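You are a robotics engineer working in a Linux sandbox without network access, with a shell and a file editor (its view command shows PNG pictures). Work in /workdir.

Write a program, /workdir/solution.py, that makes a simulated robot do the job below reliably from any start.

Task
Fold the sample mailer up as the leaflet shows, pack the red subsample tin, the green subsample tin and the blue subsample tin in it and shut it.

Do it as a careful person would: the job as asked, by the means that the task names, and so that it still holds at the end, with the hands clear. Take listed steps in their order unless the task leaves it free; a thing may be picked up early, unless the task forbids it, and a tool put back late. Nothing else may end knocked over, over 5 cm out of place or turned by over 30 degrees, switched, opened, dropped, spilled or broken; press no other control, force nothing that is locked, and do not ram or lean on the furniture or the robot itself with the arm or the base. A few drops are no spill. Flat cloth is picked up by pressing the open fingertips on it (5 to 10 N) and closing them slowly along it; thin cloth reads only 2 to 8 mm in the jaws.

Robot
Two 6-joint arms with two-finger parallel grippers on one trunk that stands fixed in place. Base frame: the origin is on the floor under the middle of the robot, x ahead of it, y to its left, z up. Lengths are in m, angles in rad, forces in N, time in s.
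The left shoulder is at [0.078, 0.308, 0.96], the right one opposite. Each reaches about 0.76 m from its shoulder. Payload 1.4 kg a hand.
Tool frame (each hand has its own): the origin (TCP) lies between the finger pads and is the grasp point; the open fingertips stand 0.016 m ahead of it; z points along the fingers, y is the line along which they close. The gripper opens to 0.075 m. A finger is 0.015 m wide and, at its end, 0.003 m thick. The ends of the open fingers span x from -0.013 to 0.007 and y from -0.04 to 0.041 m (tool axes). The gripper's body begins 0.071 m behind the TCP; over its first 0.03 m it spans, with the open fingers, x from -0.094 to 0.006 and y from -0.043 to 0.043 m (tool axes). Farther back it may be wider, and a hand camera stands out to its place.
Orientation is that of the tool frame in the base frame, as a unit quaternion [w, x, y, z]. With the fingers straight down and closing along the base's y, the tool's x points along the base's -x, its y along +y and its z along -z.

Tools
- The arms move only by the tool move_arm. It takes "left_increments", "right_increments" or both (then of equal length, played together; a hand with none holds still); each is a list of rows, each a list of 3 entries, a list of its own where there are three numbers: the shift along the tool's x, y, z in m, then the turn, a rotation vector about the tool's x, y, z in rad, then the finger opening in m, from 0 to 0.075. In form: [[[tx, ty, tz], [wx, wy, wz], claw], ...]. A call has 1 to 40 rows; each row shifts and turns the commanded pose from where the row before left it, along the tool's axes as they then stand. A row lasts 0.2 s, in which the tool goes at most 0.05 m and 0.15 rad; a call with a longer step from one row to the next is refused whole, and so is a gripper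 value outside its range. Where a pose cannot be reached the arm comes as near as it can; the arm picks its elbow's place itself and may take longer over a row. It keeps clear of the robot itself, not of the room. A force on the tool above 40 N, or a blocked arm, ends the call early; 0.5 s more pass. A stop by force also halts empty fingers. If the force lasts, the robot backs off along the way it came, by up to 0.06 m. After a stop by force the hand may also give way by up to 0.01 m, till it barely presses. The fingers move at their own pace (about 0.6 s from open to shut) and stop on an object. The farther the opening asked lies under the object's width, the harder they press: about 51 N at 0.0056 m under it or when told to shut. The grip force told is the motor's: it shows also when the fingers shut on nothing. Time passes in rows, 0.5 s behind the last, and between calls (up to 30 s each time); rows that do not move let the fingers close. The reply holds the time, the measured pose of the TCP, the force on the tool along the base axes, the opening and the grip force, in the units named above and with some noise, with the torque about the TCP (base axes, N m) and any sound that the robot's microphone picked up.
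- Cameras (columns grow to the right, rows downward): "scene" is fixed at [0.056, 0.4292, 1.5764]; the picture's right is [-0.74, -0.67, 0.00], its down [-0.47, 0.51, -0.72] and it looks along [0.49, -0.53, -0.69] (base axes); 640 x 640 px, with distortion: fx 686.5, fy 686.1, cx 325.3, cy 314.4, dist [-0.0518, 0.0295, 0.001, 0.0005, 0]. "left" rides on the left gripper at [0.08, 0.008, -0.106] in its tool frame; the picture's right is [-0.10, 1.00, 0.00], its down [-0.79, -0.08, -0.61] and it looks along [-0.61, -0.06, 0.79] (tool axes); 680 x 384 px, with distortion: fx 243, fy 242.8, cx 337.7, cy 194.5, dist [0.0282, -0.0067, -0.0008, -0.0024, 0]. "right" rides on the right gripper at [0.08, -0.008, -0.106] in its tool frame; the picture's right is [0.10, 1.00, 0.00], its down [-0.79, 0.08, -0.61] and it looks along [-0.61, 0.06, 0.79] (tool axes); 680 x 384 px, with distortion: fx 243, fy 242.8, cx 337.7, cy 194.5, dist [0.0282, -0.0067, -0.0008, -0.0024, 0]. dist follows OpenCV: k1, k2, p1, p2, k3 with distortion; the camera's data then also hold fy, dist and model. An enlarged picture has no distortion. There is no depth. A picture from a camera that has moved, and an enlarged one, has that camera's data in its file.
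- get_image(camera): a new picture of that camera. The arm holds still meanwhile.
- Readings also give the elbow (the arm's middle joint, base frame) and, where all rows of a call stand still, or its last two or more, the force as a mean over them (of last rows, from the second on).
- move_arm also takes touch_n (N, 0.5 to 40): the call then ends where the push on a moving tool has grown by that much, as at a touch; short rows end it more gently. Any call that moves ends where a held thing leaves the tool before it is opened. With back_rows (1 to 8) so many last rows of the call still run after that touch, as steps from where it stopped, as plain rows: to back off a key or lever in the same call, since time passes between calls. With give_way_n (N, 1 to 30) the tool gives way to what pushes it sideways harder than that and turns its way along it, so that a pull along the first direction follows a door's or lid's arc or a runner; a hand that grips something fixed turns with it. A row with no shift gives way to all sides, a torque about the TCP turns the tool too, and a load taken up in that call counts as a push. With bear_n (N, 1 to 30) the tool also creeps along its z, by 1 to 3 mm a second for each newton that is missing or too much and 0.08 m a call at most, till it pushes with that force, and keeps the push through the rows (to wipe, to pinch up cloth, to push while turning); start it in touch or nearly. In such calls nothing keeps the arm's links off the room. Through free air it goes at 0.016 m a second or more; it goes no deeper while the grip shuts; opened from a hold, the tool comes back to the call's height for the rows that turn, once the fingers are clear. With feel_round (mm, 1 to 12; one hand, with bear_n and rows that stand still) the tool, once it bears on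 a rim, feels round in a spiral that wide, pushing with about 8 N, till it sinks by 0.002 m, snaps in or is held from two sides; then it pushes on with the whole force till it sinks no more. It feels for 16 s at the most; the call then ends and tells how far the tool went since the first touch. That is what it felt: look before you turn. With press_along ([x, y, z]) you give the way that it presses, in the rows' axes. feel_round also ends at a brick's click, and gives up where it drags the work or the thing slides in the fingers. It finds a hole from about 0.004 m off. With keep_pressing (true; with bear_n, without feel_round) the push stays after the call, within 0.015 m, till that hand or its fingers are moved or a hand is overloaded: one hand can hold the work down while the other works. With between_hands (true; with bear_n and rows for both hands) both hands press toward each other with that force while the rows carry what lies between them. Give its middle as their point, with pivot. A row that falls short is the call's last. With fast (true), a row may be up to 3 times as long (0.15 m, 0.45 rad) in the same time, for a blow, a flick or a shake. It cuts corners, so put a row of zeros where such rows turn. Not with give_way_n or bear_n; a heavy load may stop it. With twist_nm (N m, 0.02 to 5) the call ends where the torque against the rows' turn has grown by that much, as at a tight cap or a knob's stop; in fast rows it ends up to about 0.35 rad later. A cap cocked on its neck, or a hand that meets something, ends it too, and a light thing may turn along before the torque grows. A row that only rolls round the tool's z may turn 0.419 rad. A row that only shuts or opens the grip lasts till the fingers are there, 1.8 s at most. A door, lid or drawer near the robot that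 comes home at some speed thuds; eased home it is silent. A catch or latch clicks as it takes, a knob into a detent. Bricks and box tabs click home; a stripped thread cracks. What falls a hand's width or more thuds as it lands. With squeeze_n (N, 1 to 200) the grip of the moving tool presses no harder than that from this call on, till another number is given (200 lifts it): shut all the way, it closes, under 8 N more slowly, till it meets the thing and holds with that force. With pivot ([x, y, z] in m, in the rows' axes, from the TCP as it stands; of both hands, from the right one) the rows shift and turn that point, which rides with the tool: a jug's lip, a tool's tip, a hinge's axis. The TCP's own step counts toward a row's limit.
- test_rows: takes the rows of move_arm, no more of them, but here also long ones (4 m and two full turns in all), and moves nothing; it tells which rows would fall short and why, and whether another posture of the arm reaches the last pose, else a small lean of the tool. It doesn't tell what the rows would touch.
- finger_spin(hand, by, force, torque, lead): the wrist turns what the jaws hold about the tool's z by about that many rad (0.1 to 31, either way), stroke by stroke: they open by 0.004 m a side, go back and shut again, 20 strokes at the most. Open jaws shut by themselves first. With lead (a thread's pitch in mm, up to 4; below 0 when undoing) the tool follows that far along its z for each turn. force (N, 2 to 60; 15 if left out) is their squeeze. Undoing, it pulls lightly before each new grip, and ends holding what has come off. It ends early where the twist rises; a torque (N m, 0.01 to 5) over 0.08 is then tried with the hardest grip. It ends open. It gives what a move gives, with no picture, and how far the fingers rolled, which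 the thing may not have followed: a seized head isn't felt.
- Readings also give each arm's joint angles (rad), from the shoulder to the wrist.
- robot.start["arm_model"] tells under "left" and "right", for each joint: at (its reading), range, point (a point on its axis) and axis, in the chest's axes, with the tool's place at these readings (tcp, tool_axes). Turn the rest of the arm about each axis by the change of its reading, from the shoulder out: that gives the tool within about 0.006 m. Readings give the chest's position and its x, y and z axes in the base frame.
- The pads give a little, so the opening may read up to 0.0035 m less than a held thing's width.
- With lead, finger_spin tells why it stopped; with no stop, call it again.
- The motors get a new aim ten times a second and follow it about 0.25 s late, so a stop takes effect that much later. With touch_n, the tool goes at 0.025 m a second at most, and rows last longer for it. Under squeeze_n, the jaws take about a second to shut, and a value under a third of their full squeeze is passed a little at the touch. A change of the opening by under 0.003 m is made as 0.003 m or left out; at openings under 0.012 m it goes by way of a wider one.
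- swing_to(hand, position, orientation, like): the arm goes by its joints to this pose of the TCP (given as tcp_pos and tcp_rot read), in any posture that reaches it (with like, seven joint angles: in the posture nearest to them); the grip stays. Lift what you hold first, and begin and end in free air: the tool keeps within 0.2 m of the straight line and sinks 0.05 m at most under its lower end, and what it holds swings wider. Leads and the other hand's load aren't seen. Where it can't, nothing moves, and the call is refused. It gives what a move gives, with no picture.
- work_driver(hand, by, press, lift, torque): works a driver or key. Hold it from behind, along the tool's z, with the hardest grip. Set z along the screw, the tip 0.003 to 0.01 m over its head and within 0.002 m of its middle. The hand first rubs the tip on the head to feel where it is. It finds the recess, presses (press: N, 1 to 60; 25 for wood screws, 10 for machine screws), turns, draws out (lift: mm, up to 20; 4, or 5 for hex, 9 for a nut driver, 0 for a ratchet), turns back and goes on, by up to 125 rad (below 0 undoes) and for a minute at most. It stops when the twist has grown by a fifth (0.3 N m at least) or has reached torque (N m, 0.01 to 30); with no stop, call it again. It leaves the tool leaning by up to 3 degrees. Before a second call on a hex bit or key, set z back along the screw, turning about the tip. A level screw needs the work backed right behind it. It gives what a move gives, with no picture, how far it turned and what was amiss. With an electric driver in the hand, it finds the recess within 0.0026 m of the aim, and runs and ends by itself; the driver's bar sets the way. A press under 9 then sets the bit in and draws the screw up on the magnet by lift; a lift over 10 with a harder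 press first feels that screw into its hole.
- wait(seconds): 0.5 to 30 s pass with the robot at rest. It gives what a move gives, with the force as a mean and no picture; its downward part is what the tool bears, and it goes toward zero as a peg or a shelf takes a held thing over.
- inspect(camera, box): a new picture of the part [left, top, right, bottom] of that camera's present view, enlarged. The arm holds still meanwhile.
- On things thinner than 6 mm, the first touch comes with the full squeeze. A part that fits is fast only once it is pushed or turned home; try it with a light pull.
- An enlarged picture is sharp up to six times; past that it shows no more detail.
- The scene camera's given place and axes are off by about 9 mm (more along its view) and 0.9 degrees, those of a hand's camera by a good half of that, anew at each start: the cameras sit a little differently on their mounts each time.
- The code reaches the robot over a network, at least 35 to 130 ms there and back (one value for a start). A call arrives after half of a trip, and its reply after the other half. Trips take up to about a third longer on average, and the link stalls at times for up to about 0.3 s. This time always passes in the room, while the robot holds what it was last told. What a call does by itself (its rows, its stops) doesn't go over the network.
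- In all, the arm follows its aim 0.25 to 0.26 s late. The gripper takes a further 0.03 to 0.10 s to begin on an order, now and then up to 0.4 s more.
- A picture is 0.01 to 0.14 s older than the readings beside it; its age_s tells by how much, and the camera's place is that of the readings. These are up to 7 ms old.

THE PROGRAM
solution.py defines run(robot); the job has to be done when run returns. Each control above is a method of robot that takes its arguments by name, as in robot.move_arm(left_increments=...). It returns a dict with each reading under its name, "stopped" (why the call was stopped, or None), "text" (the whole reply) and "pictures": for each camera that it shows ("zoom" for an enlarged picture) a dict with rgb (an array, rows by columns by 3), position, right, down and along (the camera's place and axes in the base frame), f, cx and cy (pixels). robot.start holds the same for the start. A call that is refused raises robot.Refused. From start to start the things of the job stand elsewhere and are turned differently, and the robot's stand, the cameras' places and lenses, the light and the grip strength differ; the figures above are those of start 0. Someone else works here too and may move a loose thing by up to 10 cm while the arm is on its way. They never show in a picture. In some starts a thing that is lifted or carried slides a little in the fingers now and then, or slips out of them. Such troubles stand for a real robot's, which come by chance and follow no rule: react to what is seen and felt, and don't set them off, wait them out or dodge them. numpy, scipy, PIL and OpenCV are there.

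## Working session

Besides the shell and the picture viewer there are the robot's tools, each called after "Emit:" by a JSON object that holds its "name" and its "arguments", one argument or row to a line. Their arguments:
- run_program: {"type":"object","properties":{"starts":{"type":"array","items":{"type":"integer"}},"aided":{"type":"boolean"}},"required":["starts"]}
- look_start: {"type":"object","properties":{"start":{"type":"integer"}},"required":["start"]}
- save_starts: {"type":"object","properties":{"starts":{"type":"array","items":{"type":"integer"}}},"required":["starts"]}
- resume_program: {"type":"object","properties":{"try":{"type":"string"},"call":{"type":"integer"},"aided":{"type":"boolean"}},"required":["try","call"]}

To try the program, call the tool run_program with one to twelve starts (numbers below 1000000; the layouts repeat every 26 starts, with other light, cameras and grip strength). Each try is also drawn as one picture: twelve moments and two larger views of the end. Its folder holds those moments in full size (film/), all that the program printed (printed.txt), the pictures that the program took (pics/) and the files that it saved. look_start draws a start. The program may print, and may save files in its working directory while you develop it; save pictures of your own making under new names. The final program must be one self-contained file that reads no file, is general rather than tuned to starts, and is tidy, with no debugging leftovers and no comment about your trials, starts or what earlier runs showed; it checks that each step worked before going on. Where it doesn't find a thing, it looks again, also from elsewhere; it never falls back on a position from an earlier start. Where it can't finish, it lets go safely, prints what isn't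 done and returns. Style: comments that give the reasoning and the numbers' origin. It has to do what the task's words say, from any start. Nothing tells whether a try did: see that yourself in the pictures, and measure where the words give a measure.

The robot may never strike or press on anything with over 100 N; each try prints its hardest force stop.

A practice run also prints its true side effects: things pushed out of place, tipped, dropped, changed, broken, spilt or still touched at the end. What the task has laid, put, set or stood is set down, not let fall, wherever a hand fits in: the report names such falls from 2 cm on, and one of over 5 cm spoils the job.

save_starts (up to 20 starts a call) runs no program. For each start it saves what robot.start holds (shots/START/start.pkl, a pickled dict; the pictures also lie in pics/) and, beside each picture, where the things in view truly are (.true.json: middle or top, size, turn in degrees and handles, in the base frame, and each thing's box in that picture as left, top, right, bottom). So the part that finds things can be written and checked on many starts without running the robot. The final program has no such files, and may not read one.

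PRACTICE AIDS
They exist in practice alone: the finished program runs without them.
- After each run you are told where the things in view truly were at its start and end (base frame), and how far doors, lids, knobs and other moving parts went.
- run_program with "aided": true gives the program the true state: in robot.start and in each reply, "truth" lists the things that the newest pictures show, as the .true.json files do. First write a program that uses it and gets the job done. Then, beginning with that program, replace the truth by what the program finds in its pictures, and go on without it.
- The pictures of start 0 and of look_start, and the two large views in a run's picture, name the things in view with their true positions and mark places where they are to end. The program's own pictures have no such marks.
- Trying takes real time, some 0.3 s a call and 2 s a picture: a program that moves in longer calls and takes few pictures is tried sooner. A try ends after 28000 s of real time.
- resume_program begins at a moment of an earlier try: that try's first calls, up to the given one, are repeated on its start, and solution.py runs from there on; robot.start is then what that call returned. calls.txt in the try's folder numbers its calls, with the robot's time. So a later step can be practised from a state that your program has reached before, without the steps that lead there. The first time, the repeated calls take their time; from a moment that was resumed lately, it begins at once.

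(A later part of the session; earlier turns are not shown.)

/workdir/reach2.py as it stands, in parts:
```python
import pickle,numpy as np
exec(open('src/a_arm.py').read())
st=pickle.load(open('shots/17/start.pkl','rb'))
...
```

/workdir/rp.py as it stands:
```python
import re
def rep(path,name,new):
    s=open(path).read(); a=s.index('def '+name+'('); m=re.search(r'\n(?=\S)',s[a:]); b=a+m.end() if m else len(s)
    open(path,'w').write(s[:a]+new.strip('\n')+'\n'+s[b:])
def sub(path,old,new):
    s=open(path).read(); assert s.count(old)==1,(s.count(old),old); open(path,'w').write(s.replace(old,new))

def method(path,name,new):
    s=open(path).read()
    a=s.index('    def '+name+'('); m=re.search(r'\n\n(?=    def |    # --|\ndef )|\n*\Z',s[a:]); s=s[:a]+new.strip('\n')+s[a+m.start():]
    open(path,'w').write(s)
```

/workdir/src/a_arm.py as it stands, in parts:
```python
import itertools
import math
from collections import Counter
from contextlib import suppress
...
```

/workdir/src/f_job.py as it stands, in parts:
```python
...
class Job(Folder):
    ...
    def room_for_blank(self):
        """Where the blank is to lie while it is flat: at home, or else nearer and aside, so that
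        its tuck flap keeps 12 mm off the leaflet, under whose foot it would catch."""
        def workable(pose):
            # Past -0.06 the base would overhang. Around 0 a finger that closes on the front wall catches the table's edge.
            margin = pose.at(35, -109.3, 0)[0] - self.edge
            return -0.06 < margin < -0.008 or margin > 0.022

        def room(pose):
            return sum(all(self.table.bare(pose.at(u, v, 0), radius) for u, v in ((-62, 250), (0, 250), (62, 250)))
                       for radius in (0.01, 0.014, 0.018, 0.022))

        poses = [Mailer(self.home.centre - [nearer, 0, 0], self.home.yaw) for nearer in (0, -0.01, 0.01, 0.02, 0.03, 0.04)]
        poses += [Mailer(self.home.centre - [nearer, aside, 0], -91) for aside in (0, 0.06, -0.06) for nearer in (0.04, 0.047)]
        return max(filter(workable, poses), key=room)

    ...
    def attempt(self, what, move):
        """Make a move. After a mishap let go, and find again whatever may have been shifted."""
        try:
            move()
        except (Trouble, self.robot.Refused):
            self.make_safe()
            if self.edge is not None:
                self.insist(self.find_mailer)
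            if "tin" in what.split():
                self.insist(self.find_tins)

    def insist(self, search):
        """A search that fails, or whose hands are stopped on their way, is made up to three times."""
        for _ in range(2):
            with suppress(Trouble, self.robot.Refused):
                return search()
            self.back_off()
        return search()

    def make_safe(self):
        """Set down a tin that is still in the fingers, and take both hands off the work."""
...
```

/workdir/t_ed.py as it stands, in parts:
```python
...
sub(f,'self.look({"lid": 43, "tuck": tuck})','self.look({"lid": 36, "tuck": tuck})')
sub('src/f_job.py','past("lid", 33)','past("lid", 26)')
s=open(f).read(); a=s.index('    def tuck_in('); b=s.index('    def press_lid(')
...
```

Emit:
{"name": "run_program", "arguments": {
  "starts": [247,273,299,325,202],
  "aided": true
}}

```text
start 247: the program ran to its end; ended at 577 s after 329 calls; force stops 0; side effects: mailer front is still touched; picture: runs/152_start247/film.png
truly, at the start (base frame, m): sample mailer middle [0.375, -0.171, 0.741], turned -136.0 degrees; subsample tin middle [0.294, 0.106, 0.749], turned -40.0 degrees; sample mailer inside top [0.378, -0.174, 0.743], turned -136.0 degrees; subsample tin middle [0.541, 0.161, 0.749], turned 125.0 degrees; subsample tin middle [0.544, -0.459, 0.749], turned 126.0 degrees; sample mailer right back ear middle [0.348, -0.306, 0.741], turned to 0.0 degrees (shut 90.0, open 0.0); sample mailer right lid wing middle [0.411, -0.357, 0.741], turned to 0.0 degrees (shut 90.0, open 0.0); sample mailer right outer wall middle [0.286, -0.255, 0.741], turned to -0.0 degrees (shut 90.0, open 0.0); sample mailer right wall top middle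 [0.263, -0.278, 0.741], turned to -0.0 degrees (shut 90.0, open 0.0); sample mailer back wall middle [0.431, -0.229, 0.741], turned to -0.0 degrees (shut 90.0, open 0.0); sample mailer right inner wall middle [0.24, -0.299, 0.741], turned to -0.0 degrees (shut 90.0, open 0.0); sample mailer lid middle [0.485, -0.286, 0.741], turned to -0.0 degrees (shut 90.0, open 0.0); sample mailer left front ear middle [0.402, -0.036, 0.741], turned to -0.0 degrees (shut 90.0, open 0.0); sample mailer front wall middle [0.32, -0.113, 0.741], turned to 0.0 degrees (shut 90.0, open 0.0); sample mailer right front ear middle [0.239, -0.191, 0.741], turned to -0.0 degrees (shut 90.0, open 0.0); sample mailer tuck flap middle [0.537, -0.341, 0.741], turned to -0.0 degrees (shut 90.0, open 0.0)
truly, at the end (base frame, m): sample mailer middle [0.422, -0.018, 0.742], turned -96.0 degrees; subsample tin middle [0.295, 0.345, 0.749], turned 9.0 degrees; sample mailer inside top [0.426, -0.018, 0.743], turned -96.0 degrees; subsample tin middle [0.597, 0.264, 0.749], turned 137.0 degrees; subsample tin middle [0.544, -0.459, 0.749], turned 126.0 degrees; sample mailer left front ear middle [0.381, 0.099, 0.769], turned to 0.1 degrees (shut 90.0, open 0.0); sample mailer front wall middle [0.37, -0.013, 0.77], turned to 87.5 degrees (shut 90.0, open 0.0); sample mailer left outer wall middle [0.434, 0.104, 0.742], turned to 0.7 degrees (shut 90.0, open 0.0); sample mailer left wall top middle [0.437, 0.136, 0.742], turned to -0.6 degrees (shut 90.0, open 0.0); sample mailer back wall middle [0.477, -0.023, 0.77], turned to 82.6 degrees (shut 90.0, open 0.0); sample mailer left back ear middle [0.501, 0.083, 0.767], turned to -37.0 degrees (shut 90.0, open 0.0); sample mailer left lid wing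 middle [0.497, 0.078, 0.849], turned to 0.3 degrees (shut 90.0, open 0.0); sample mailer lid middle [0.488, -0.024, 0.849], turned to -0.3 degrees (shut 90.0, open 0.0); sample mailer left inner wall middle [0.44, 0.167, 0.749], turned to 12.7 degrees (shut 90.0, open 0.0); sample mailer right front ear middle [0.383, -0.108, 0.77], turned to 81.8 degrees (shut 90.0, open 0.0); sample mailer right back ear middle [0.446, -0.115, 0.772], turned to 78.3 degrees (shut 90.0, open 0.0)
truly, parts that move: sample mailer right back ear turns from 90 (shut) to 0 (open) degrees: 0 at the start, -71.3 to 134.5 on the way, 78.3 at the end; sample mailer right lid wing turns from 90 (shut) to 0 (open) degrees: 0 at the start, -22.6 to 27.6 on the way, -4.4 at the end; sample mailer right outer wall turns from 90 (shut) to 0 (open) degrees: -0 at the start, -0.1 to 1.7 on the way, 0 at the end; sample mailer right wall top turns from 90 (shut) to 0 (open) degrees: -0 at the start, -0.7 to 2.4 on the way, -0.4 at the end; sample mailer back wall turns from 90 (shut) to 0 (open) degrees: -0 at the start, -0.1 to 160.4 on the way, 82.6 at the end; sample mailer right inner wall turns from 90 (shut) to 0 (open) degrees: -0 at the start, -0 to 38.4 on the way, 13.8 at the end; sample mailer lid turns from 90 (shut) to 0 (open) degrees: -0 at the start, -12.7 to 6 on the way, -0.3 at the end; sample mailer left front ear turns from 90 (shut) to 0 (open) degrees: -0 at the start, -0.1 to 0.1 on the way, 0.1 at the end

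start 273: the program ran to its end; ended at 601 s after 334 calls; force stops 0; side effects: mailer front is still touched; picture: runs/152_start273/film.png
truly, at the start (base frame, m): sample mailer middle [0.375, -0.171, 0.741], turned -136.0 degrees; subsample tin middle [0.294, 0.106, 0.749], turned -40.0 degrees; sample mailer inside top [0.378, -0.174, 0.743], turned -136.0 degrees; subsample tin middle [0.541, 0.161, 0.749], turned 125.0 degrees; subsample tin middle [0.544, -0.459, 0.749], turned 126.0 degrees; sample mailer right back ear middle [0.348, -0.305, 0.741], turned to 0.0 degrees (shut 90.0, open 0.0); sample mailer right outer wall middle [0.286, -0.255, 0.741], turned to -0.0 degrees (shut 90.0, open 0.0); sample mailer left front ear middle [0.402, -0.036, 0.741], turned to -0.0 degrees (shut 90.0, open 0.0); sample mailer front wall middle [0.32, -0.113, 0.741], turned to 0.0 degrees (shut 90.0, open 0.0); sample mailer right wall top middle [0.263, -0.278, 0.741], turned to -0.0 degrees (shut 90.0, open 0.0); sample mailer back wall middle [0.431, -0.229, 0.741], turned to -0.0 degrees (shut 90.0, open 0.0); sample mailer right inner wall middle [0.24, -0.299, 0.741], turned to -0.0 degrees (shut 90.0, open 0.0); sample mailer right lid wing middle [0.411, -0.357, 0.741], turned to 0.0 degrees (shut 90.0, open 0.0); sample mailer right front ear middle [0.239, -0.191, 0.741], turned to -0.0 degrees (shut 90.0, open 0.0); sample mailer lid middle [0.485, -0.286, 0.741], turned to -0.0 degrees (shut 90.0, open 0.0); sample mailer left outer wall middle [0.464, -0.086, 0.741], turned to -0.0 degrees (shut 90.0, open 0.0)
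truly, at the end (base frame, m): sample mailer middle [0.418, -0.019, 0.742], turned -96.0 degrees; subsample tin middle [0.294, 0.345, 0.749], turned 10.0 degrees; sample mailer inside top [0.422, -0.02, 0.743], turned -96.0 degrees; subsample tin middle [0.597, 0.244, 0.749], turned 135.0 degrees; subsample tin middle [0.544, -0.459, 0.749], turned 126.0 degrees; sample mailer left front ear middle [0.377, 0.098, 0.769], turned to 0.0 degrees (shut 90.0, open 0.0); sample mailer front wall middle [0.366, -0.014, 0.77], turned to 88.5 degrees (shut 90.0, open 0.0); sample mailer left outer wall middle [0.43, 0.103, 0.742], turned to 0.6 degrees (shut 90.0, open 0.0); sample mailer left wall top middle [0.433, 0.135, 0.742], turned to -0.4 degrees (shut 90.0, open 0.0); sample mailer back wall middle [0.473, -0.025, 0.77], turned to 82.6 degrees (shut 90.0, open 0.0); sample mailer left back ear middle [0.497, 0.081, 0.767], turned to -38.8 degrees (shut 90.0, open 0.0); sample mailer left lid wing middle [0.493, 0.077, 0.849], turned to 0.4 degrees (shut 90.0, open 0.0); sample mailer lid middle [0.483, -0.026, 0.849], turned to -0.2 degrees (shut 90.0, open 0.0); sample mailer left inner wall middle [0.436, 0.165, 0.749], turned to 13.0 degrees (shut 90.0, open 0.0); sample mailer right front ear middle [0.379, -0.108, 0.77], turned to 83.5 degrees (shut 90.0, open 0.0); sample mailer right back ear middle [0.441, -0.116, 0.772], turned to 78.8 degrees (shut 90.0, open 0.0)
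truly, parts that move: sample mailer right back ear turns from 90 (shut) to 0 (open) degrees: 0 at the start, -73.4 to 134.9 on the way, 78.8 at the end; sample mailer right outer wall turns from 90 (shut) to 0 (open) degrees: -0 at the start, -0.1 to 0.9 on the way, 0 at the end; sample mailer left front ear turns from 90 (shut) to 0 (open) degrees: -0 at the start, -0.1 to 0.1 on the way, 0 at the end; sample mailer front wall turns from 90 (shut) to 0 (open) degrees: 0 at the start, 0 to 99.7 on the way, 88.5 at the end; sample mailer right wall top turns from 90 (shut) to 0 (open) degrees: -0 at the start, -0.8 to 3 on the way, -0.1 at the end; sample mailer back wall turns from 90 (shut) to 0 (open) degrees: -0 at the start, -0 to 161 on the way, 82.6 at the end; sample mailer right inner wall turns from 90 (shut) to 0 (open) degrees: -0 at the start, -0 to 38.2 on the way, 13.1 at the end; sample mailer right lid wing turns from 90 (shut) to 0 (open) degrees: 0 at the start, -21.9 to 25.2 on the way, -5.5 at the end

start 299: the program ran to its end; ended at 591 s after 337 calls; force stops 0; side effects: mailer front is still touched; picture: runs/152_start299/film.png
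truly, at the start (base frame, m): sample mailer middle [0.375, -0.171, 0.741], turned -136.0 degrees; subsample tin middle [0.294, 0.106, 0.749], turned -40.0 degrees; sample mailer inside top [0.378, -0.174, 0.743], turned -136.0 degrees; subsample tin middle [0.541, 0.161, 0.749], turned 125.0 degrees; subsample tin middle [0.544, -0.459, 0.749], turned 126.0 degrees; sample mailer right outer wall middle [0.286, -0.255, 0.741], turned to -0.0 degrees (shut 90.0, open 0.0); sample mailer right wall top middle [0.263, -0.278, 0.741], turned to -0.0 degrees (shut 90.0, open 0.0); sample mailer right back ear middle [0.348, -0.306, 0.741], turned to 0.0 degrees (shut 90.0, open 0.0); sample mailer right front ear middle [0.239, -0.191, 0.741], turned to -0.0 degrees (shut 90.0, open 0.0); sample mailer front wall middle [0.32, -0.113, 0.741], turned to 0.0 degrees (shut 90.0, open 0.0); sample mailer left front ear middle [0.402, -0.036, 0.741], turned to -0.0 degrees (shut 90.0, open 0.0); sample mailer back wall middle [0.431, -0.229, 0.741], turned to -0.0 degrees (shut 90.0, open 0.0); sample mailer right inner wall middle [0.24, -0.299, 0.741], turned to -0.0 degrees (shut 90.0, open 0.0); sample mailer right lid wing middle [0.411, -0.357, 0.741], turned to 0.0 degrees (shut 90.0, open 0.0); sample mailer lid middle [0.485, -0.286, 0.741], turned to -0.0 degrees (shut 90.0, open 0.0); sample mailer left outer wall middle [0.464, -0.086, 0.741], turned to -0.0 degrees (shut 90.0, open 0.0)
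truly, at the end (base frame, m): sample mailer middle [0.417, -0.017, 0.742], turned -96.0 degrees; subsample tin middle [0.294, 0.344, 0.749], turned 9.0 degrees; sample mailer inside top [0.421, -0.017, 0.743], turned -96.0 degrees; subsample tin middle [0.595, 0.243, 0.749], turned 135.0 degrees; subsample tin middle [0.544, -0.459, 0.749], turned 126.0 degrees; sample mailer left front ear middle [0.376, 0.1, 0.769], turned to 0.0 degrees (shut 90.0, open 0.0); sample mailer front wall middle [0.365, -0.012, 0.77], turned to 88.8 degrees (shut 90.0, open 0.0); sample mailer left outer wall middle [0.429, 0.105, 0.742], turned to 0.6 degrees (shut 90.0, open 0.0); sample mailer left wall top middle [0.432, 0.137, 0.742], turned to -0.5 degrees (shut 90.0, open 0.0); sample mailer back wall middle [0.472, -0.022, 0.77], turned to 82.6 degrees (shut 90.0, open 0.0); sample mailer left back ear middle [0.496, 0.083, 0.767], turned to -39.1 degrees (shut 90.0, open 0.0); sample mailer left lid wing middle [0.492, 0.079, 0.849], turned to 0.4 degrees (shut 90.0, open 0.0); sample mailer lid middle [0.482, -0.023, 0.849], turned to -0.3 degrees (shut 90.0, open 0.0); sample mailer left inner wall middle [0.435, 0.168, 0.749], turned to 13.5 degrees (shut 90.0, open 0.0); sample mailer right front ear middle [0.378, -0.106, 0.77], turned to 82.1 degrees (shut 90.0, open 0.0); sample mailer right back ear middle [0.44, -0.114, 0.772], turned to 78.7 degrees (shut 90.0, open 0.0)
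truly, parts that move: sample mailer right outer wall turns from 90 (shut) to 0 (open) degrees: -0 at the start, -0.2 to 1.4 on the way, 0 at the end; sample mailer right wall top turns from 90 (shut) to 0 (open) degrees: -0 at the start, -1 to 4 on the way, -0.2 at the end; sample mailer right back ear turns from 90 (shut) to 0 (open) degrees: 0 at the start, -73.7 to 134.9 on the way, 78.7 at the end; sample mailer right front ear turns from 90 (shut) to 0 (open) degrees: -0 at the start, -0 to 140.4 on the way, 82.1 at the end; sample mailer front wall turns from 90 (shut) to 0 (open) degrees: 0 at the start, 0 to 104.2 on the way, 88.8 at the end; sample mailer left front ear turns from 90 (shut) to 0 (open) degrees: -0 at the start, -0.1 to -0 on the way, 0 at the end; sample mailer back wall turns from 90 (shut) to 0 (open) degrees: -0 at the start, -0.1 to 161.1 on the way, 82.6 at the end; sample mailer right inner wall turns from 90 (shut) to 0 (open) degrees: -0 at the start, -0 to 37 on the way, 12.5 at the end

start 325: the program ran to its end; ended at 555 s after 327 calls; force stops 0; side effects: mailer front is still touched; picture: runs/152_start325/film.png
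truly, at the start (base frame, m): sample mailer middle [0.375, -0.171, 0.741], turned -136.0 degrees; subsample tin middle [0.294, 0.106, 0.749], turned -40.0 degrees; sample mailer inside top [0.378, -0.174, 0.743], turned -136.0 degrees; subsample tin middle [0.541, 0.161, 0.749], turned 125.0 degrees; subsample tin middle [0.544, -0.459, 0.749], turned 126.0 degrees; sample mailer front wall middle [0.32, -0.113, 0.741], turned to 0.0 degrees (shut 90.0, open 0.0); sample mailer left front ear middle [0.402, -0.036, 0.741], turned to -0.0 degrees (shut 90.0, open 0.0); sample mailer right outer wall middle [0.286, -0.255, 0.741], turned to -0.0 degrees (shut 90.0, open 0.0); sample mailer right wall top middle [0.263, -0.278, 0.741], turned to -0.0 degrees (shut 90.0, open 0.0); sample mailer right back ear middle [0.348, -0.306, 0.741], turned to 0.0 degrees (shut 90.0, open 0.0); sample mailer right inner wall middle [0.24, -0.299, 0.741], turned to -0.0 degrees (shut 90.0, open 0.0); sample mailer right front ear middle [0.239, -0.191, 0.741], turned to -0.0 degrees (shut 90.0, open 0.0); sample mailer back wall middle [0.431, -0.229, 0.741], turned to -0.0 degrees (shut 90.0, open 0.0); sample mailer right lid wing middle [0.411, -0.357, 0.741], turned to 0.0 degrees (shut 90.0, open 0.0); sample mailer left outer wall middle [0.464, -0.086, 0.741], turned to -0.0 degrees (shut 90.0, open 0.0); sample mailer left wall top middle [0.487, -0.064, 0.741], turned to -0.0 degrees (shut 90.0, open 0.0)
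truly, at the end (base frame, m): sample mailer middle [0.42, -0.016, 0.742], turned -95.0 degrees; subsample tin middle [0.293, 0.345, 0.749], turned 10.0 degrees; sample mailer inside top [0.424, -0.017, 0.743], turned -95.0 degrees; subsample tin middle [0.596, 0.244, 0.749], turned 135.0 degrees; subsample tin middle [0.544, -0.459, 0.749], turned 126.0 degrees; sample mailer left front ear middle [0.378, 0.1, 0.769], turned to 0.0 degrees (shut 90.0, open 0.0); sample mailer front wall middle [0.367, -0.012, 0.77], turned to 88.3 degrees (shut 90.0, open 0.0); sample mailer left outer wall middle [0.431, 0.106, 0.742], turned to 0.7 degrees (shut 90.0, open 0.0); sample mailer left wall top middle [0.433, 0.138, 0.742], turned to -0.7 degrees (shut 90.0, open 0.0); sample mailer back wall middle [0.476, -0.021, 0.77], turned to 80.3 degrees (shut 90.0, open 0.0); sample mailer left back ear middle [0.498, 0.085, 0.766], turned to -36.8 degrees (shut 90.0, open 0.0); sample mailer left lid wing middle [0.498, 0.08, 0.848], turned to 0.4 degrees (shut 90.0, open 0.0); sample mailer left inner wall middle [0.436, 0.169, 0.748], turned to 12.5 degrees (shut 90.0, open 0.0); sample mailer lid middle [0.489, -0.023, 0.848], turned to -0.2 degrees (shut 90.0, open 0.0); sample mailer right front ear middle [0.381, -0.106, 0.77], turned to 82.7 degrees (shut 90.0, open 0.0); sample mailer right back ear middle [0.445, -0.113, 0.772], turned to 80.0 degrees (shut 90.0, open 0.0)
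truly, parts that move: sample mailer front wall turns from 90 (shut) to 0 (open) degrees: 0 at the start, 0 to 103 on the way, 88.3 at the end; sample mailer left front ear turns from 90 (shut) to 0 (open) degrees: -0 at the start, -0.1 to -0 on the way, 0 at the end; sample mailer right outer wall turns from 90 (shut) to 0 (open) degrees: -0 at the start, -0.1 to 1 on the way, 0 at the end; sample mailer right wall top turns from 90 (shut) to 0 (open) degrees: -0 at the start, -0.9 to 2.4 on the way, -0.1 at the end; sample mailer right back ear turns from 90 (shut) to 0 (open) degrees: 0 at the start, -71 to 137.2 on the way, 80 at the end; sample mailer right inner wall turns from 90 (shut) to 0 (open) degrees: -0 at the start, -0 to 38.4 on the way, 13.2 at the end; sample mailer right front ear turns from 90 (shut) to 0 (open) degrees: -0 at the start, -0 to 141.5 on the way, 82.7 at the end; sample mailer back wall turns from 90 (shut) to 0 (open) degrees: -0 at the start, -0.1 to 160.3 on the way, 80.3 at the end

start 202: the program ran to its end; ended at 604 s after 322 calls; force stops 0; side effects: mailer front is still touched; picture: runs/152_start202/film.png
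truly, at the start (base frame, m): sample mailer middle [0.485, -0.113, 0.741], turned 50.0 degrees; subsample tin middle [0.506, 0.1, 0.749], turned -42.0 degrees; sample mailer inside top [0.482, -0.11, 0.743], turned 50.0 degrees; subsample tin middle [0.412, 0.194, 0.749], turned 155.0 degrees; subsample tin middle [0.445, -0.557, 0.749], turned -172.0 degrees; sample mailer tuck flap middle [0.306, 0.038, 0.741], turned to -0.0 degrees (shut 90.0, open 0.0); sample mailer left inner wall middle [0.366, -0.256, 0.741], turned to -0.0 degrees (shut 90.0, open 0.0); sample mailer left wall top middle [0.386, -0.232, 0.741], turned to -0.0 degrees (shut 90.0, open 0.0); sample mailer left back ear middle [0.353, -0.148, 0.741], turned to 0.0 degrees (shut 90.0, open 0.0); sample mailer left outer wall middle [0.407, -0.207, 0.741], turned to -0.0 degrees (shut 90.0, open 0.0); sample mailer lid middle [0.363, -0.01, 0.741], turned to -0.0 degrees (shut 90.0, open 0.0); sample mailer right lid wing middle [0.43, 0.069, 0.741], turned to 0.0 degrees (shut 90.0, open 0.0); sample mailer left lid wing middle [0.297, -0.089, 0.741], turned to 0.0 degrees (shut 90.0, open 0.0); sample mailer left front ear middle [0.474, -0.25, 0.741], turned to -0.0 degrees (shut 90.0, open 0.0); sample mailer back wall middle [0.424, -0.061, 0.741], turned to -0.0 degrees (shut 90.0, open 0.0); sample mailer right back ear middle [0.497, 0.024, 0.741], turned to 0.0 degrees (shut 90.0, open 0.0)
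truly, at the end (base frame, m): sample mailer middle [0.419, -0.023, 0.741], turned -96.0 degrees; subsample tin middle [0.576, 0.178, 0.749], turned -31.0 degrees; sample mailer inside top [0.423, -0.023, 0.743], turned -96.0 degrees; subsample tin middle [0.416, 0.319, 0.749], turned 174.0 degrees; subsample tin middle [0.445, -0.557, 0.749], turned -172.0 degrees; sample mailer left front ear middle [0.378, 0.094, 0.769], turned to 0.2 degrees (shut 90.0, open 0.0); sample mailer front wall middle [0.367, -0.018, 0.77], turned to 87.7 degrees (shut 90.0, open 0.0); sample mailer left outer wall middle [0.431, 0.099, 0.742], turned to 0.7 degrees (shut 90.0, open 0.0); sample mailer left wall top middle [0.434, 0.131, 0.742], turned to -0.7 degrees (shut 90.0, open 0.0); sample mailer back wall middle [0.478, -0.029, 0.77], turned to 75.7 degrees (shut 90.0, open 0.0); sample mailer left back ear middle [0.497, 0.08, 0.766], turned to -23.9 degrees (shut 90.0, open 0.0); sample mailer left inner wall middle [0.437, 0.162, 0.749], turned to 13.2 degrees (shut 90.0, open 0.0); sample mailer left lid wing middle [0.507, 0.072, 0.846], turned to 0.4 degrees (shut 90.0, open 0.0); sample mailer lid middle [0.497, -0.031, 0.846], turned to 0.1 degrees (shut 90.0, open 0.0); sample mailer right front ear middle [0.38, -0.113, 0.77], turned to 81.7 degrees (shut 90.0, open 0.0); sample mailer right back ear middle [0.447, -0.119, 0.774], turned to 83.7 degrees (shut 90.0, open 0.0)
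truly, parts that move: sample mailer tuck flap turns from 90 (shut) to 0 (open) degrees: -0 at the start, -0 to 0.3 on the way, -0 at the end; sample mailer left inner wall turns from 90 (shut) to 0 (open) degrees: -0 at the start, -0 to 38.6 on the way, 13.2 at the end; sample mailer left wall top turns from 90 (shut) to 0 (open) degrees: -0 at the start, -0.9 to 2.2 on the way, -0.7 at the end; sample mailer left back ear turns from 90 (shut) to 0 (open) degrees: 0 at the start, -49.7 to 0.3 on the way, -23.9 at the end; sample mailer left outer wall turns from 90 (shut) to 0 (open) degrees: -0 at the start, -0.1 to 3.5 on the way, 0.7 at the end; sample mailer lid turns from 90 (shut) to 0 (open) degrees: -0 at the start, -9.3 to 4.9 on the way, 0.1 at the end; sample mailer right lid wing turns from 90 (shut) to 0 (open) degrees: 0 at the start, -15.6 to 27.3 on the way, 1.7 at the end; sample mailer left lid wing turns from 90 (shut) to 0 (open) degrees: 0 at the start, 0 to 0.4 on the way, 0.4 at the end
```

```bash
cd /workdir && python3 odd.py 152 | cut -c1-260; for n in 247 273 299 325 202; do grep -E "edge|fw=(4|5|1)|bw=" runs/152_start$n/log.txt | head -6 | tr '\n' '|' | tr -s ' '; echo; done; grep -A40 "raise the back" runs/152_start202/log.txt | cut -c1-120
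```

```text
== 152_start202 layout 20
72 slide the blank within reach | 79 M33,38,147 | 86 M65,3,107 | 93 M59,-47,42 | 100 M18,-63,6 
100 slide the blank within reach | 107 M5,-9,2 | 114 M0,-1,1 
DONE
MB 840 calls 322 pics 88 time 604 real 452
== 152_start247 layout 13
73 slide the blank within reach | 80 M-20,-20,-43 | 87 M-12,-37,-5 | 94 M-4,-7,-2 
131 slide the blank within reach | 138 M1,1,-0 
160 crease the front wall | 170 M-2,-2,-1 fw=4 
170 crease the front wall | 180 M-2,-6,-1 fw=6 
DONE
MB 804 calls 329 pics 86 time 577 real 442
== 152_start273 layout 13
159 crease the front wall | 169 M-0,-5,-1 fw=4 
169 crease the front wall | 179 M-1,-5,-1 fw=7 
DONE
MB 790 calls 334 pics 85 time 600 real 434
== 152_start299 layout 13
DONE
MB 776 calls 337 pics 85 time 590 real 444
== 152_start325 layout 13
DONE
MB 830 calls 327 pics 84 time 555 real 429
 edge 0.238 near [47 0] blank [ 0.38 -0.17] -137| 170 M-2,-2,-1 fw=4 | 217 M1,-4,1 fw=11 bw=31 | 236 M1,-3,2 fw=50 | 266 M-0,-10,3 bw=135 l=5 rlw=-16 | 280 M-1,-7,1 bw=92 rbe=-38 rlw=-4 lbe=-37 |
 edge 0.238 near [40 60] blank [ 0.38 -0.17] -137| 169 M-0,-5,-1 fw=4 | 215 M2,-4,1 fw=12 bw=31 | 236 M3,-1,2 fw=50 | 267 M2,-6,0 bw=135 rlw=-17 | 281 M-1,-4,1 bw=91 rbe=-39 rlw=-5 lbe=-38 |
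 edge 0.238 near [40 60] blank [ 0.38 -0.17] -137| 172 M-2,-2,-0 fw=4 | 218 M1,-1,2 fw=11 bw=31 | 240 M1,2,3 fw=51 | 274 M-0,-5,1 bw=136 l=5 rlw=-17 | 288 M-1,-3,3 bw=91 rbe=-39 rlw=-3 lbe=-39 |
 edge 0.236 near [40 60] blank [ 0.38 -0.17] -136| 168 M-3,-8,-2 fw=5 | 210 M1,-7,1 fw=11 bw=31 | 229 M1,-5,1 fw=51 | 264 M-2,-15,1 bw=135 rlw=-16 | 278 M-5,-8,1 bw=92 rbe=-38 rlw=-4 lbe=-38 |
 edge 0.242 near [20 0] blank [ 0.49 -0.11] 50| 217 M-0,-2,3 fw=13 bw=31 | 235 M1,2,5 fw=48 | 260 M4,-25,12 bw=134 rlw=-12 | 274 M-1,-16,12 bw=89 rbe=-24 rlw=2 lbe=-25 | 309 M-9,4,1 bw=76 rbe=86 |
235 raise the back wall
   244 M1,2,5    
   260 M4,-25,12 bw=134 rlw=-12   
   274 M-1,-16,12 bw=89 rbe=-24 rlw=2 lbe=-25   
274 fold the right back ear in
   284 M-9,4,1 fw=87   
   298 M-9,4,1 rbe=55   
298 fold the right back ear in
   309 M-9,4,1 bw=76 rbe=86   
309 fold the right front ear in
   322 M-9,4,0 rfe=81   
DONE
MB 840 calls 322 pics 88 time 604 real 452
```

```bash
cd /workdir && python3 - <<'E'
from rp import sub
sub('src/f_job.py','''for aside in (0, 0.06, -0.06) for nearer''','''for aside in (0.06, -0.06) for nearer''')
sub('src/f_job.py','''        except (Trouble, self.robot.Refused):
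            self.make_safe()
            if self.edge is not None:
                self.insist(self.find_mailer)''','''        except (Trouble, self.robot.Refused) as trouble:
            print(f"Could not {what} yet: {trouble}.")
            self.make_safe()
            if self.edge is not None:
                self.insist(self.find_mailer)''')
sub('src/a_arm.py','''import itertools
import math
''','''"""Fold a flat roll-end mailer, pack three tins in it and shut it.

The hand cameras find the flat blank, which also serves to calibrate the arms. The mailer is then
folded in the leaflet's order: front and back wall, ears, side walls, and after the tins the wings,
the tuck flap and the lid. After every move a model of its panels is fitted to new pictures, and a
step is repeated till the fit shows it done.

Lengths are in m in the base frame, and in mm in the mailer's own frame: u to its right, v toward
its lid, z up. Angles are in degrees, those of the arms' joints in rad.
"""
import itertools
import math
''')
E
cat > final.sh <<'E'
cat src/a_arm.py src/b_cal.py src/c_mailer.py src/d_see.py src/e_hands.py src/f_job.py > solution.py
E
sed -n 60,260p src/b_cal.py; cat src/c_mailer.py
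```

```text
CARD = 0.0028       # thickness of the card (m)
USUAL_GREY = 0.04 + 0.135j      # the table's tint (see tints) in a camera with no colour cast


def edge_points(lines, spacing=4.0):
    """Points along polylines and their mirror images, with the outward normals (mm)."""
    points, normals = [], []
    for line in lines:
        for a, b in zip(np.array(line[:-1], float), np.array(line[1:], float)):
            length, along = np.linalg.norm(b - a), unit(b - a)
            count = max(1, int((length - 3) / spacing))
            for share in (np.arange(count) + 0.5) / count:
                points.append(a + along * (1.5 + share * (length - 3)))
                normals.append((along[1], -along[0]))
    return [np.r_[a, np.array(a) * [-1, 1]] for a in (points, normals)]


def locate_camera(view, grey, centre, yaw, guess):
    """Correct a camera's pose until the flat blank's edges lie on those in its picture.

    Returns the shift and turn, their information matrix and the count of edge points that agree.
    """
    points, normals = edge_points(FLAT_EDGES)
    frame = rot("z", yaw)
    points = np.c_[points / 1000, np.full(len(points), CARD)] @ frame.T + centre
    normals = np.c_[normals, np.zeros(len(normals))] @ frame.T
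    x = guess.copy()
    prior = np.diag(np.r_[[0.02] * 3, [0.08] * 3] ** -2.0)
    balance = np.exp([(USUAL_GREY - grey).real, 0, (grey - USUAL_GREY).imag])

    def shown(where, x):
        return view.project(where, view.place + x[:3], turn(x[3:]) @ view.axes)

    for reach in (24, 16, 10, 6, 4, 3, 3):
        # Where the cut face shows, the edge is as vague as that face is wide.
        sight = view.place + x[:3] - points
        face = np.clip((sight * normals).sum(1) / sight[:, 2], 0, 9)
        where = points - np.outer(face > 0, UP * CARD / 2)
        pixels, good = shown(where, x)
        tangent = unit(shown(where + 1e-4 * np.cross(UP, normals), x)[0] - pixels + 1e-12)
        across = tangent[:, ::-1] * [1, -1]
        scale = ((shown(where + 1e-3 * normals, x)[0] - pixels) * across).sum(1)
        across *= np.sign(scale)[:, None]
        offsets = np.arange(-reach - 2, reach + 2.01, 0.5)
        colour = view.sample(pixels[:, None] + offsets[:, None] * across[:, None]) * balance
        bright, brown = colour.sum(2), colour[..., 0] - colour[..., 2]
        hand = (bright < 150) & (brown < 0.07 * bright + 3)
        hand = cv2.dilate(hand.astype(np.uint8), np.ones((1, 11))) > 0
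        fall = (brown[:, :-4] - brown[:, 4:]) * ~hand[:, 2:-2] * (brown > 0.1 * bright)[:, :-4]
        fall = fall * np.exp(-0.5 * (offsets[2:-2] / (1.2 * reach)) ** 2)
        peak, each = fall[:, 1:-1].argmax(1) + 1, np.arange(len(fall))
        a, b, c = (fall[each, peak + i] for i in (-1, 0, 1))
        found = offsets[2:-2][peak] + 0.25 * (a - c) / np.minimum(a - 2 * b + c, -1e-6)
        good &= (b > 10) & (b >= a) & (b >= c)
        jacobian = np.stack([((shown(where, x + d)[0] - pixels) * across).sum(1) for d in np.eye(6) * 1e-5], 1) / 1e-5
        sigma = np.hypot(0.3, 0.7 * face * np.abs(scale))
        coarse, change = reach / 4 * (reach > 3), np.zeros(6)
        for _ in range(8):
            miss = found - jacobian @ change
            weight = 0.3 * good / (sigma ** 2 + coarse ** 2 / 2) / (1 + (miss / np.hypot(2 * sigma, coarse)) ** 2) ** 2
            information = jacobian.T @ (jacobian * weight[:, None])
            change = np.linalg.solve(information + prior, jacobian.T @ (weight * found) - prior @ x)
        x += change
    return x, information + prior, int((good & (np.abs(found - jacobian @ change) < 2.5 * sigma)).sum())


class Sight:
    """A hand camera's picture with the state of its arm."""

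    def __init__(self, arm, picture, read_pose, hulls=()):
        self.arm, self.q = arm, arm.q_read + arm.bend(arm.q_read) - arm.cal[:6]
        self.view, (tcp, axes) = View(picture), read_pose
        self.mount = axes.T @ (self.view.place - tcp) - [0, 0, TIP], axes.T @ self.view.axes
        self.update()
        self.free = np.ones(self.view.size[::-1], np.uint8)     # where these convex hulls hide nothing
        for hull in hulls:
            cv2.fillConvexPoly(self.free, cv2.convexHull(self.view.project(hull)[0].astype(np.int32)), 0)

    def update(self):
        """Put the view where the arm's present calibration says it was."""
        cal = self.arm.cal
        self.tip, axes = self.arm.place(self.q + cal[:6])
        self.view.place = self.tip + axes @ (self.mount[0] + cal[6:9])
        self.view.axes = axes @ turn(cal[9:12]) @ self.mount[1]


def calibration_slopes(arm, q, mount):
    """How the camera's pose, taken about the fingertips, changes with the 18 calibration values."""
    tcp, axes, jacobian, _ = arm.chain(q)
    slopes = np.zeros((6, 18))
    slopes[:, :6] = jacobian
    slopes[:3, :6] -= skew(TIP * axes[:, 2]) @ jacobian[3:]
    slopes[:3, 6:9] = slopes[3:, 9:12] = axes
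    slopes[:3, 9:12] = skew(axes @ mount) @ axes
    slopes[:3, 12:15] = slopes[3:, 15:] = np.eye(3)
    slopes[:3, 15:] = -skew(tcp + TIP * axes[:, 2] - arm.foot)
    return slopes


POSE_NOISE = np.r_[[0.0005] * 3, [0.0017] * 3]      # what the arm model leaves unexplained (m, rad)


def calibrate(arms, batches):
    """Fit both arms' calibration and the blank's poses to camera poses measured against the blank.

    Each batch is a dict of the blank's centre and yaw while it lay still, and the sights of it.
    """
    size = 36 + 3 * len(batches)
    prior = np.r_[CAL_SPREAD, CAL_SPREAD, [0.05, 0.05, 0.2] * len(batches)] ** -2.0
    for _ in range(6):
        normal = np.diag(prior)
        right_side = -prior * np.r_[arms["left"].cal, arms["right"].cal, np.zeros(size - 36)]
        for number, batch in enumerate(batches):
            frame = rot("z", batch["yaw"])
            for sight in batch["sights"]:
                sight.update()
                arm, lever = sight.arm, sight.tip - sight.view.place
                spin = rotvec(frame @ sight.seen[1] @ sight.view.axes.T)
                miss = np.r_[frame @ sight.seen[0] + batch["centre"] - sight.view.place + np.cross(spin, lever), spin]
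                slopes = np.zeros((6, size))
                first = 18 * HANDS.index(arm.hand)
                slopes[:, first:first + 18] = calibration_slopes(arm, sight.q + arm.cal[:6], sight.mount[0])
                first = 36 + 3 * number
                slopes[0, first] = slopes[1, first + 1] = slopes[5, first + 2] = -1
                slopes[:3, first + 2] = -np.cross(UP, sight.tip - batch["centre"])
                carry = np.block([[np.eye(3), -skew(lever)], [np.zeros((3, 3)), np.eye(3)]])
                weight = np.linalg.inv(carry @ sight.spread @ carry.T + np.diag(POSE_NOISE ** 2))
                sight.miss = math.sqrt(miss @ weight @ miss / 6)
                weight /= 1 + (sight.miss / 3) ** 2
                normal += slopes.T @ weight @ slopes
                right_side += slopes.T @ weight @ miss
        change = np.linalg.solve(normal, right_side)
        arms["left"].cal += change[:18]
        arms["right"].cal += change[18:36]
        for batch, (dx, dy, spin) in zip(batches, change[36:].reshape(-1, 3)):
            batch["centre"] = batch["centre"] + [dx, dy, 0]
            batch["yaw"] += math.degrees(spin)
    for arm in arms.values():
        arm.tip, arm.axes = arm.place(arm.q_read + arm.bend(arm.q_read))
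        arm.aim = Aim(*arm.place(arm.q + arm.bend(arm.q)), arm.aim.opening)


def measure_against_blank(sight, grey, blank, rough):
    """Measure where a camera is against the flat blank, which it seems to see at the rough pose.

    Returns where the blank lies if the camera is as reckoned, or None if its outline is not found.
    """
    view, spin = sight.view, rot("z", blank.yaw - rough.yaw)
    guess = np.r_[blank.centre + spin @ (view.place - rough.centre) - view.place, rotvec(spin)]
    # What seems a shift of the blank is as likely a tilt of the camera.
    ray = rough.at(*MIDDLE) - view.place
    guesses = guess, np.r_[0, 0, 0, np.cross(unit(ray), unit(blank.at(*MIDDLE) - view.place))], np.zeros(6)
    x, information, count = max((locate_camera(view, grey, blank.centre, blank.yaw, guess) for guess in guesses),
                                key=lambda fit: fit[2])
    if count < 70:
        return None
    sight.seen = blank.axes.T @ (view.place + x[:3] - blank.centre), blank.axes.T @ turn(x[3:]) @ view.axes
    sight.spread = np.linalg.inv(information)
    return view.place - view.axes @ sight.seen[1].T @ sight.seen[0]


CAMERA_AT = np.array([0.08, 0, -0.122])     # the hand camera, from the fingertips, in tool axes (m)
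CAMERA_LOOKS = np.array([-0.61, 0, 0.79])


def calibration_aims(arm, target, count, taken, random):
    """Poses that look at the target and between them tell most about the arm's calibration."""
    # The lens is wide enough to show a target far over on the other side without facing it.
    target = np.array([target[0], arm.side * min(arm.side * target[1], 0.16), target[2]])
    candidates = []
    for _ in range(600):
        axes = (rot("x", arm.side * random.uniform(-10, 45)) @ rot("y", random.uniform(-35, 25))
                @ rot("z", arm.side * random.uniform(-50, 120)) @ DOWN)
        looks = axes @ CAMERA_LOOKS
        if looks[2] > -0.5:
            continue
        camera = target + np.r_[random.uniform(-0.09, 0.09, 2), 0] - looks * random.uniform(0.2, 0.36)
        aim = Aim(camera - axes @ CAMERA_AT, axes, 0.0)
        # Stay ahead of the robot's own shelf, above the tins and on this arm's side.
        if not (TABLE + 0.06 < aim.tip[2] < TABLE + 0.16 and camera[2] > TABLE + 0.1
                and camera[0] > 0.25 and aim.tip[0] > 0.25 and arm.side * aim.tip[1] < 0.08
                and max(camera[1], aim.tip[1]) < 0.34):
            continue
        try:
            q = arm.posture(aim, arm.q, 0.12, lean=0.5)
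        except OutOfReach:
            continue
        candidates.append((aim, q, calibration_slopes(arm, q, CAMERA_AT) / POSE_NOISE[:, None]))
        if len(candidates) == 60:
            break
    known = np.diag(CAL_SPREAD ** -2.0)
    for q in taken:
        slopes = calibration_slopes(arm, q, CAMERA_AT) / POSE_NOISE[:, None]
        known += slopes.T @ slopes
    chosen = []
    while candidates and len(chosen) < count:
        chosen.append(candidates.pop(int(np.argmax([np.linalg.slogdet(known + s.T @ s)[1] for _, _, s in candidates]))))
        known += chosen[-1][2].T @ chosen[-1][2]
    return [aim for aim, q, _ in sorted(chosen, key=lambda candidate: arm.side * -candidate[1][5])]


# ---------------------------------------------------------------- the mailer

def mirrored(half):
    return half + [(-u, v) for u, v in reversed(half)]


EAR = [(90, 54.5), (132.5, 54.5), (136.7, 58.5), (136.7, 91.5), (112.5, 105.7), (90, 107.3)]

# The blank as measured flat (mm): u runs along the front wall, v toward the lid.
# Each panel: its parent, the way it extends from its crease, the crease's place that way, its outline.
PANELS = {
    "base": (None, (0, 0), 0, mirrored([(93.2, -51.5), (93.2, 51.5)])),
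    "front": ("base", (0, -1), 51.5, mirrored([(90, -109.3), (90, -51.5)])),
    "back": ("base", (0, 1), 51.5, mirrored([(90, 51.5), (90, 109.4)])),
    "lid": ("back", (0, 1), 109.4, mirrored([(81.7, 109.4), (81.7, 209.2)])),
    "tuck": ("lid", (0, 1), 209.2, mirrored([(76.7, 209.2), (76.7, 238), (73.8, 249), (65.7, 257), (55, 260)])),
}
for _hand, _side in (("right", 1), ("left", -1)):
    for _name, _parent, _crease, _outline in (
            ("front ear", "front", 90, [(u, -v) for u, v in reversed(EAR)]),
            ("back ear", "back", 90, EAR),
            ("outer", "base", 93.2, [(93.2, -51.5), (101, -52.7), (151.3, -52.7), (151.3, 52.7), (101, 52.7), (93.2, 51.5)]),
            ("top", f"{_hand} outer", 151.3, [(151.3, -48.5), (158, -48.3), (158, 48.3), (151.3, 48.5)]),
            ("inner", f"{_hand} top", 158, [(158, -48.3), (213.7, -46), (213.7, 46), (158, 48.3)]),
            ("wing", "lid", 81.7, [(81.7, 111.5), (92, 114), (106.4, 123.6), (115.4, 132.1), (130.2, 154.2),
                                   (130.2, 185.7), (81.7, 202)])):
        PANELS[f"{_hand} {_name}"] = (_parent, (_side, 0), _crease, [(_side * u, v) for u, v in _outline[::_side]])


MIDDLE = np.array([0, 48, 0])       # the flat blank turns in the least room about this point (mm)


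def within(outline, points, margin=0.0):
    """Which points (mm) lie in a convex, anticlockwise outline, at least margin from its edge."""
    corners = np.array(outline, float)
    along = unit(np.roll(corners, -1, 0) - corners)
    offset = points[..., None, :2] - corners
    return (along[:, 0] * offset[..., 1] - along[:, 1] * offset[..., 0]).min(-1) > margin


class Mailer:
    """The mailer's pose on the table and the angle of each crease (degrees, 0 is flat)."""

    def __init__(self, centre, yaw, angles=()):
        self.centre, self.yaw = np.array(centre, float), yaw
        self.angles = {**dict.fromkeys(PANELS, 0.0), **dict(angles)}
        self.axes = rot("z", yaw)
        self.frames = {}

    def folded(self, angles):
        return Mailer(self.centre, self.yaw, {**self.angles, **angles})

    def placed(self, other):
        """The same folds where the other one stands."""
        return Mailer(other.centre, other.yaw, self.angles)

    def toward(self, other, share):
        """Part of the way to another pose, turning about the flat blank's middle."""
        yaw = self.yaw + share * wrap(other.yaw - self.yaw)
        middle = self.at(*MIDDLE) + share * (other.at(*MIDDLE) - self.at(*MIDDLE))
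        return Mailer(middle - rot("z", yaw) @ MIDDLE / 1000, yaw, self.angles)

    def corners(self):
        return np.array([self.on(name, *corner) for name in PANELS for corner in PANELS[name][3]])

    def rolled(self, hand):
        """The angle through which a side's inner wall has gone in all."""
        return sum(self.angles[f"{hand} {part}"] for part in ("outer", "top", "inner"))

    def at(self, u, v, z):
        """A point given in mm from the middle of the base, z from the table."""
        return self.centre + self.axes @ [u, v, z] / 1000

    def frame(self, name):
        """Axes and origin that take a panel's flat coordinates to where it now is."""
        if name not in self.frames:
            parent, way, crease, _ = PANELS[name]
            if parent is None:
                self.frames[name] = self.axes, self.centre + UP * CARD / 2
            else:
                axes, origin = self.frame(parent)
                way = np.array([*way, 0.0])
                fold = rot(np.cross(way, UP), self.angles[name])
                self.frames[name] = axes @ fold, origin + axes @ (way - fold @ way) * crease / 1000
        return self.frames[name]

    def on(self, name, u, v, z=0.0):
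        """A point of a panel; z (mm) counts from the card's middle toward the box's inside."""
        axes, origin = self.frame(name)
        return origin + axes @ [u, v, z] / 1000

    def flat(self, name, points):
        """Points in a panel's flat coordinates (mm)."""
        axes, origin = self.frame(name)
        return (points - origin) @ axes * 1000

    def normal(self, name):
        """The way in which a panel folds further."""
        return self.frame(name)[0][:, 2]

    def hand(self, spin=0, lean_u=0, lean_v=0):
        """Tool axes. Unspun, the camera is toward the front wall and the jaws close along u;
        spun by 90 it is toward +u. The hand's body then leans toward +u and toward +v."""
        return self.axes @ rot("x", -lean_v) @ rot("y", lean_u) @ rot("z", spin + 90) @ DOWN


def finger_edges(opening=0.0, length=50):
    """Points on the outer edges of both fingers, from the point between the tips, in tool axes (m)."""
    back = np.arange(0, length + 1, 1.0)
    thick = np.interp(back, (0, 20, 40, 55), (2.5, 7, 12.5, 22)) + opening * 500
    wide = np.interp(back, (0, 40, 60), (-6, -40, -94))
    return np.concatenate([np.c_[x + 0 * back, side * thick, -back] for x in (6, wide) for side in (1, -1)]) / 1000


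def touching(mailer, name, u, v, axes, force=0.0, drag=(0, 0), also=()):
    """The aim at which shut fingers, their tip behind (u, v), just bear on a panel's outer face."""
    frame = mailer.frame(name)[0]
    tip = mailer.on(name, u, v)
    points = mailer.flat(name, tip + finger_edges() @ axes.T)
    over = np.any([within(PANELS[panel][3], points) for panel in (name, *also)], 0)
    return Aim(tip - frame[:, 2] * (points[over, 2].max() / 1000 + CARD / 2), axes, 0.0, frame @ [*drag, force])
```

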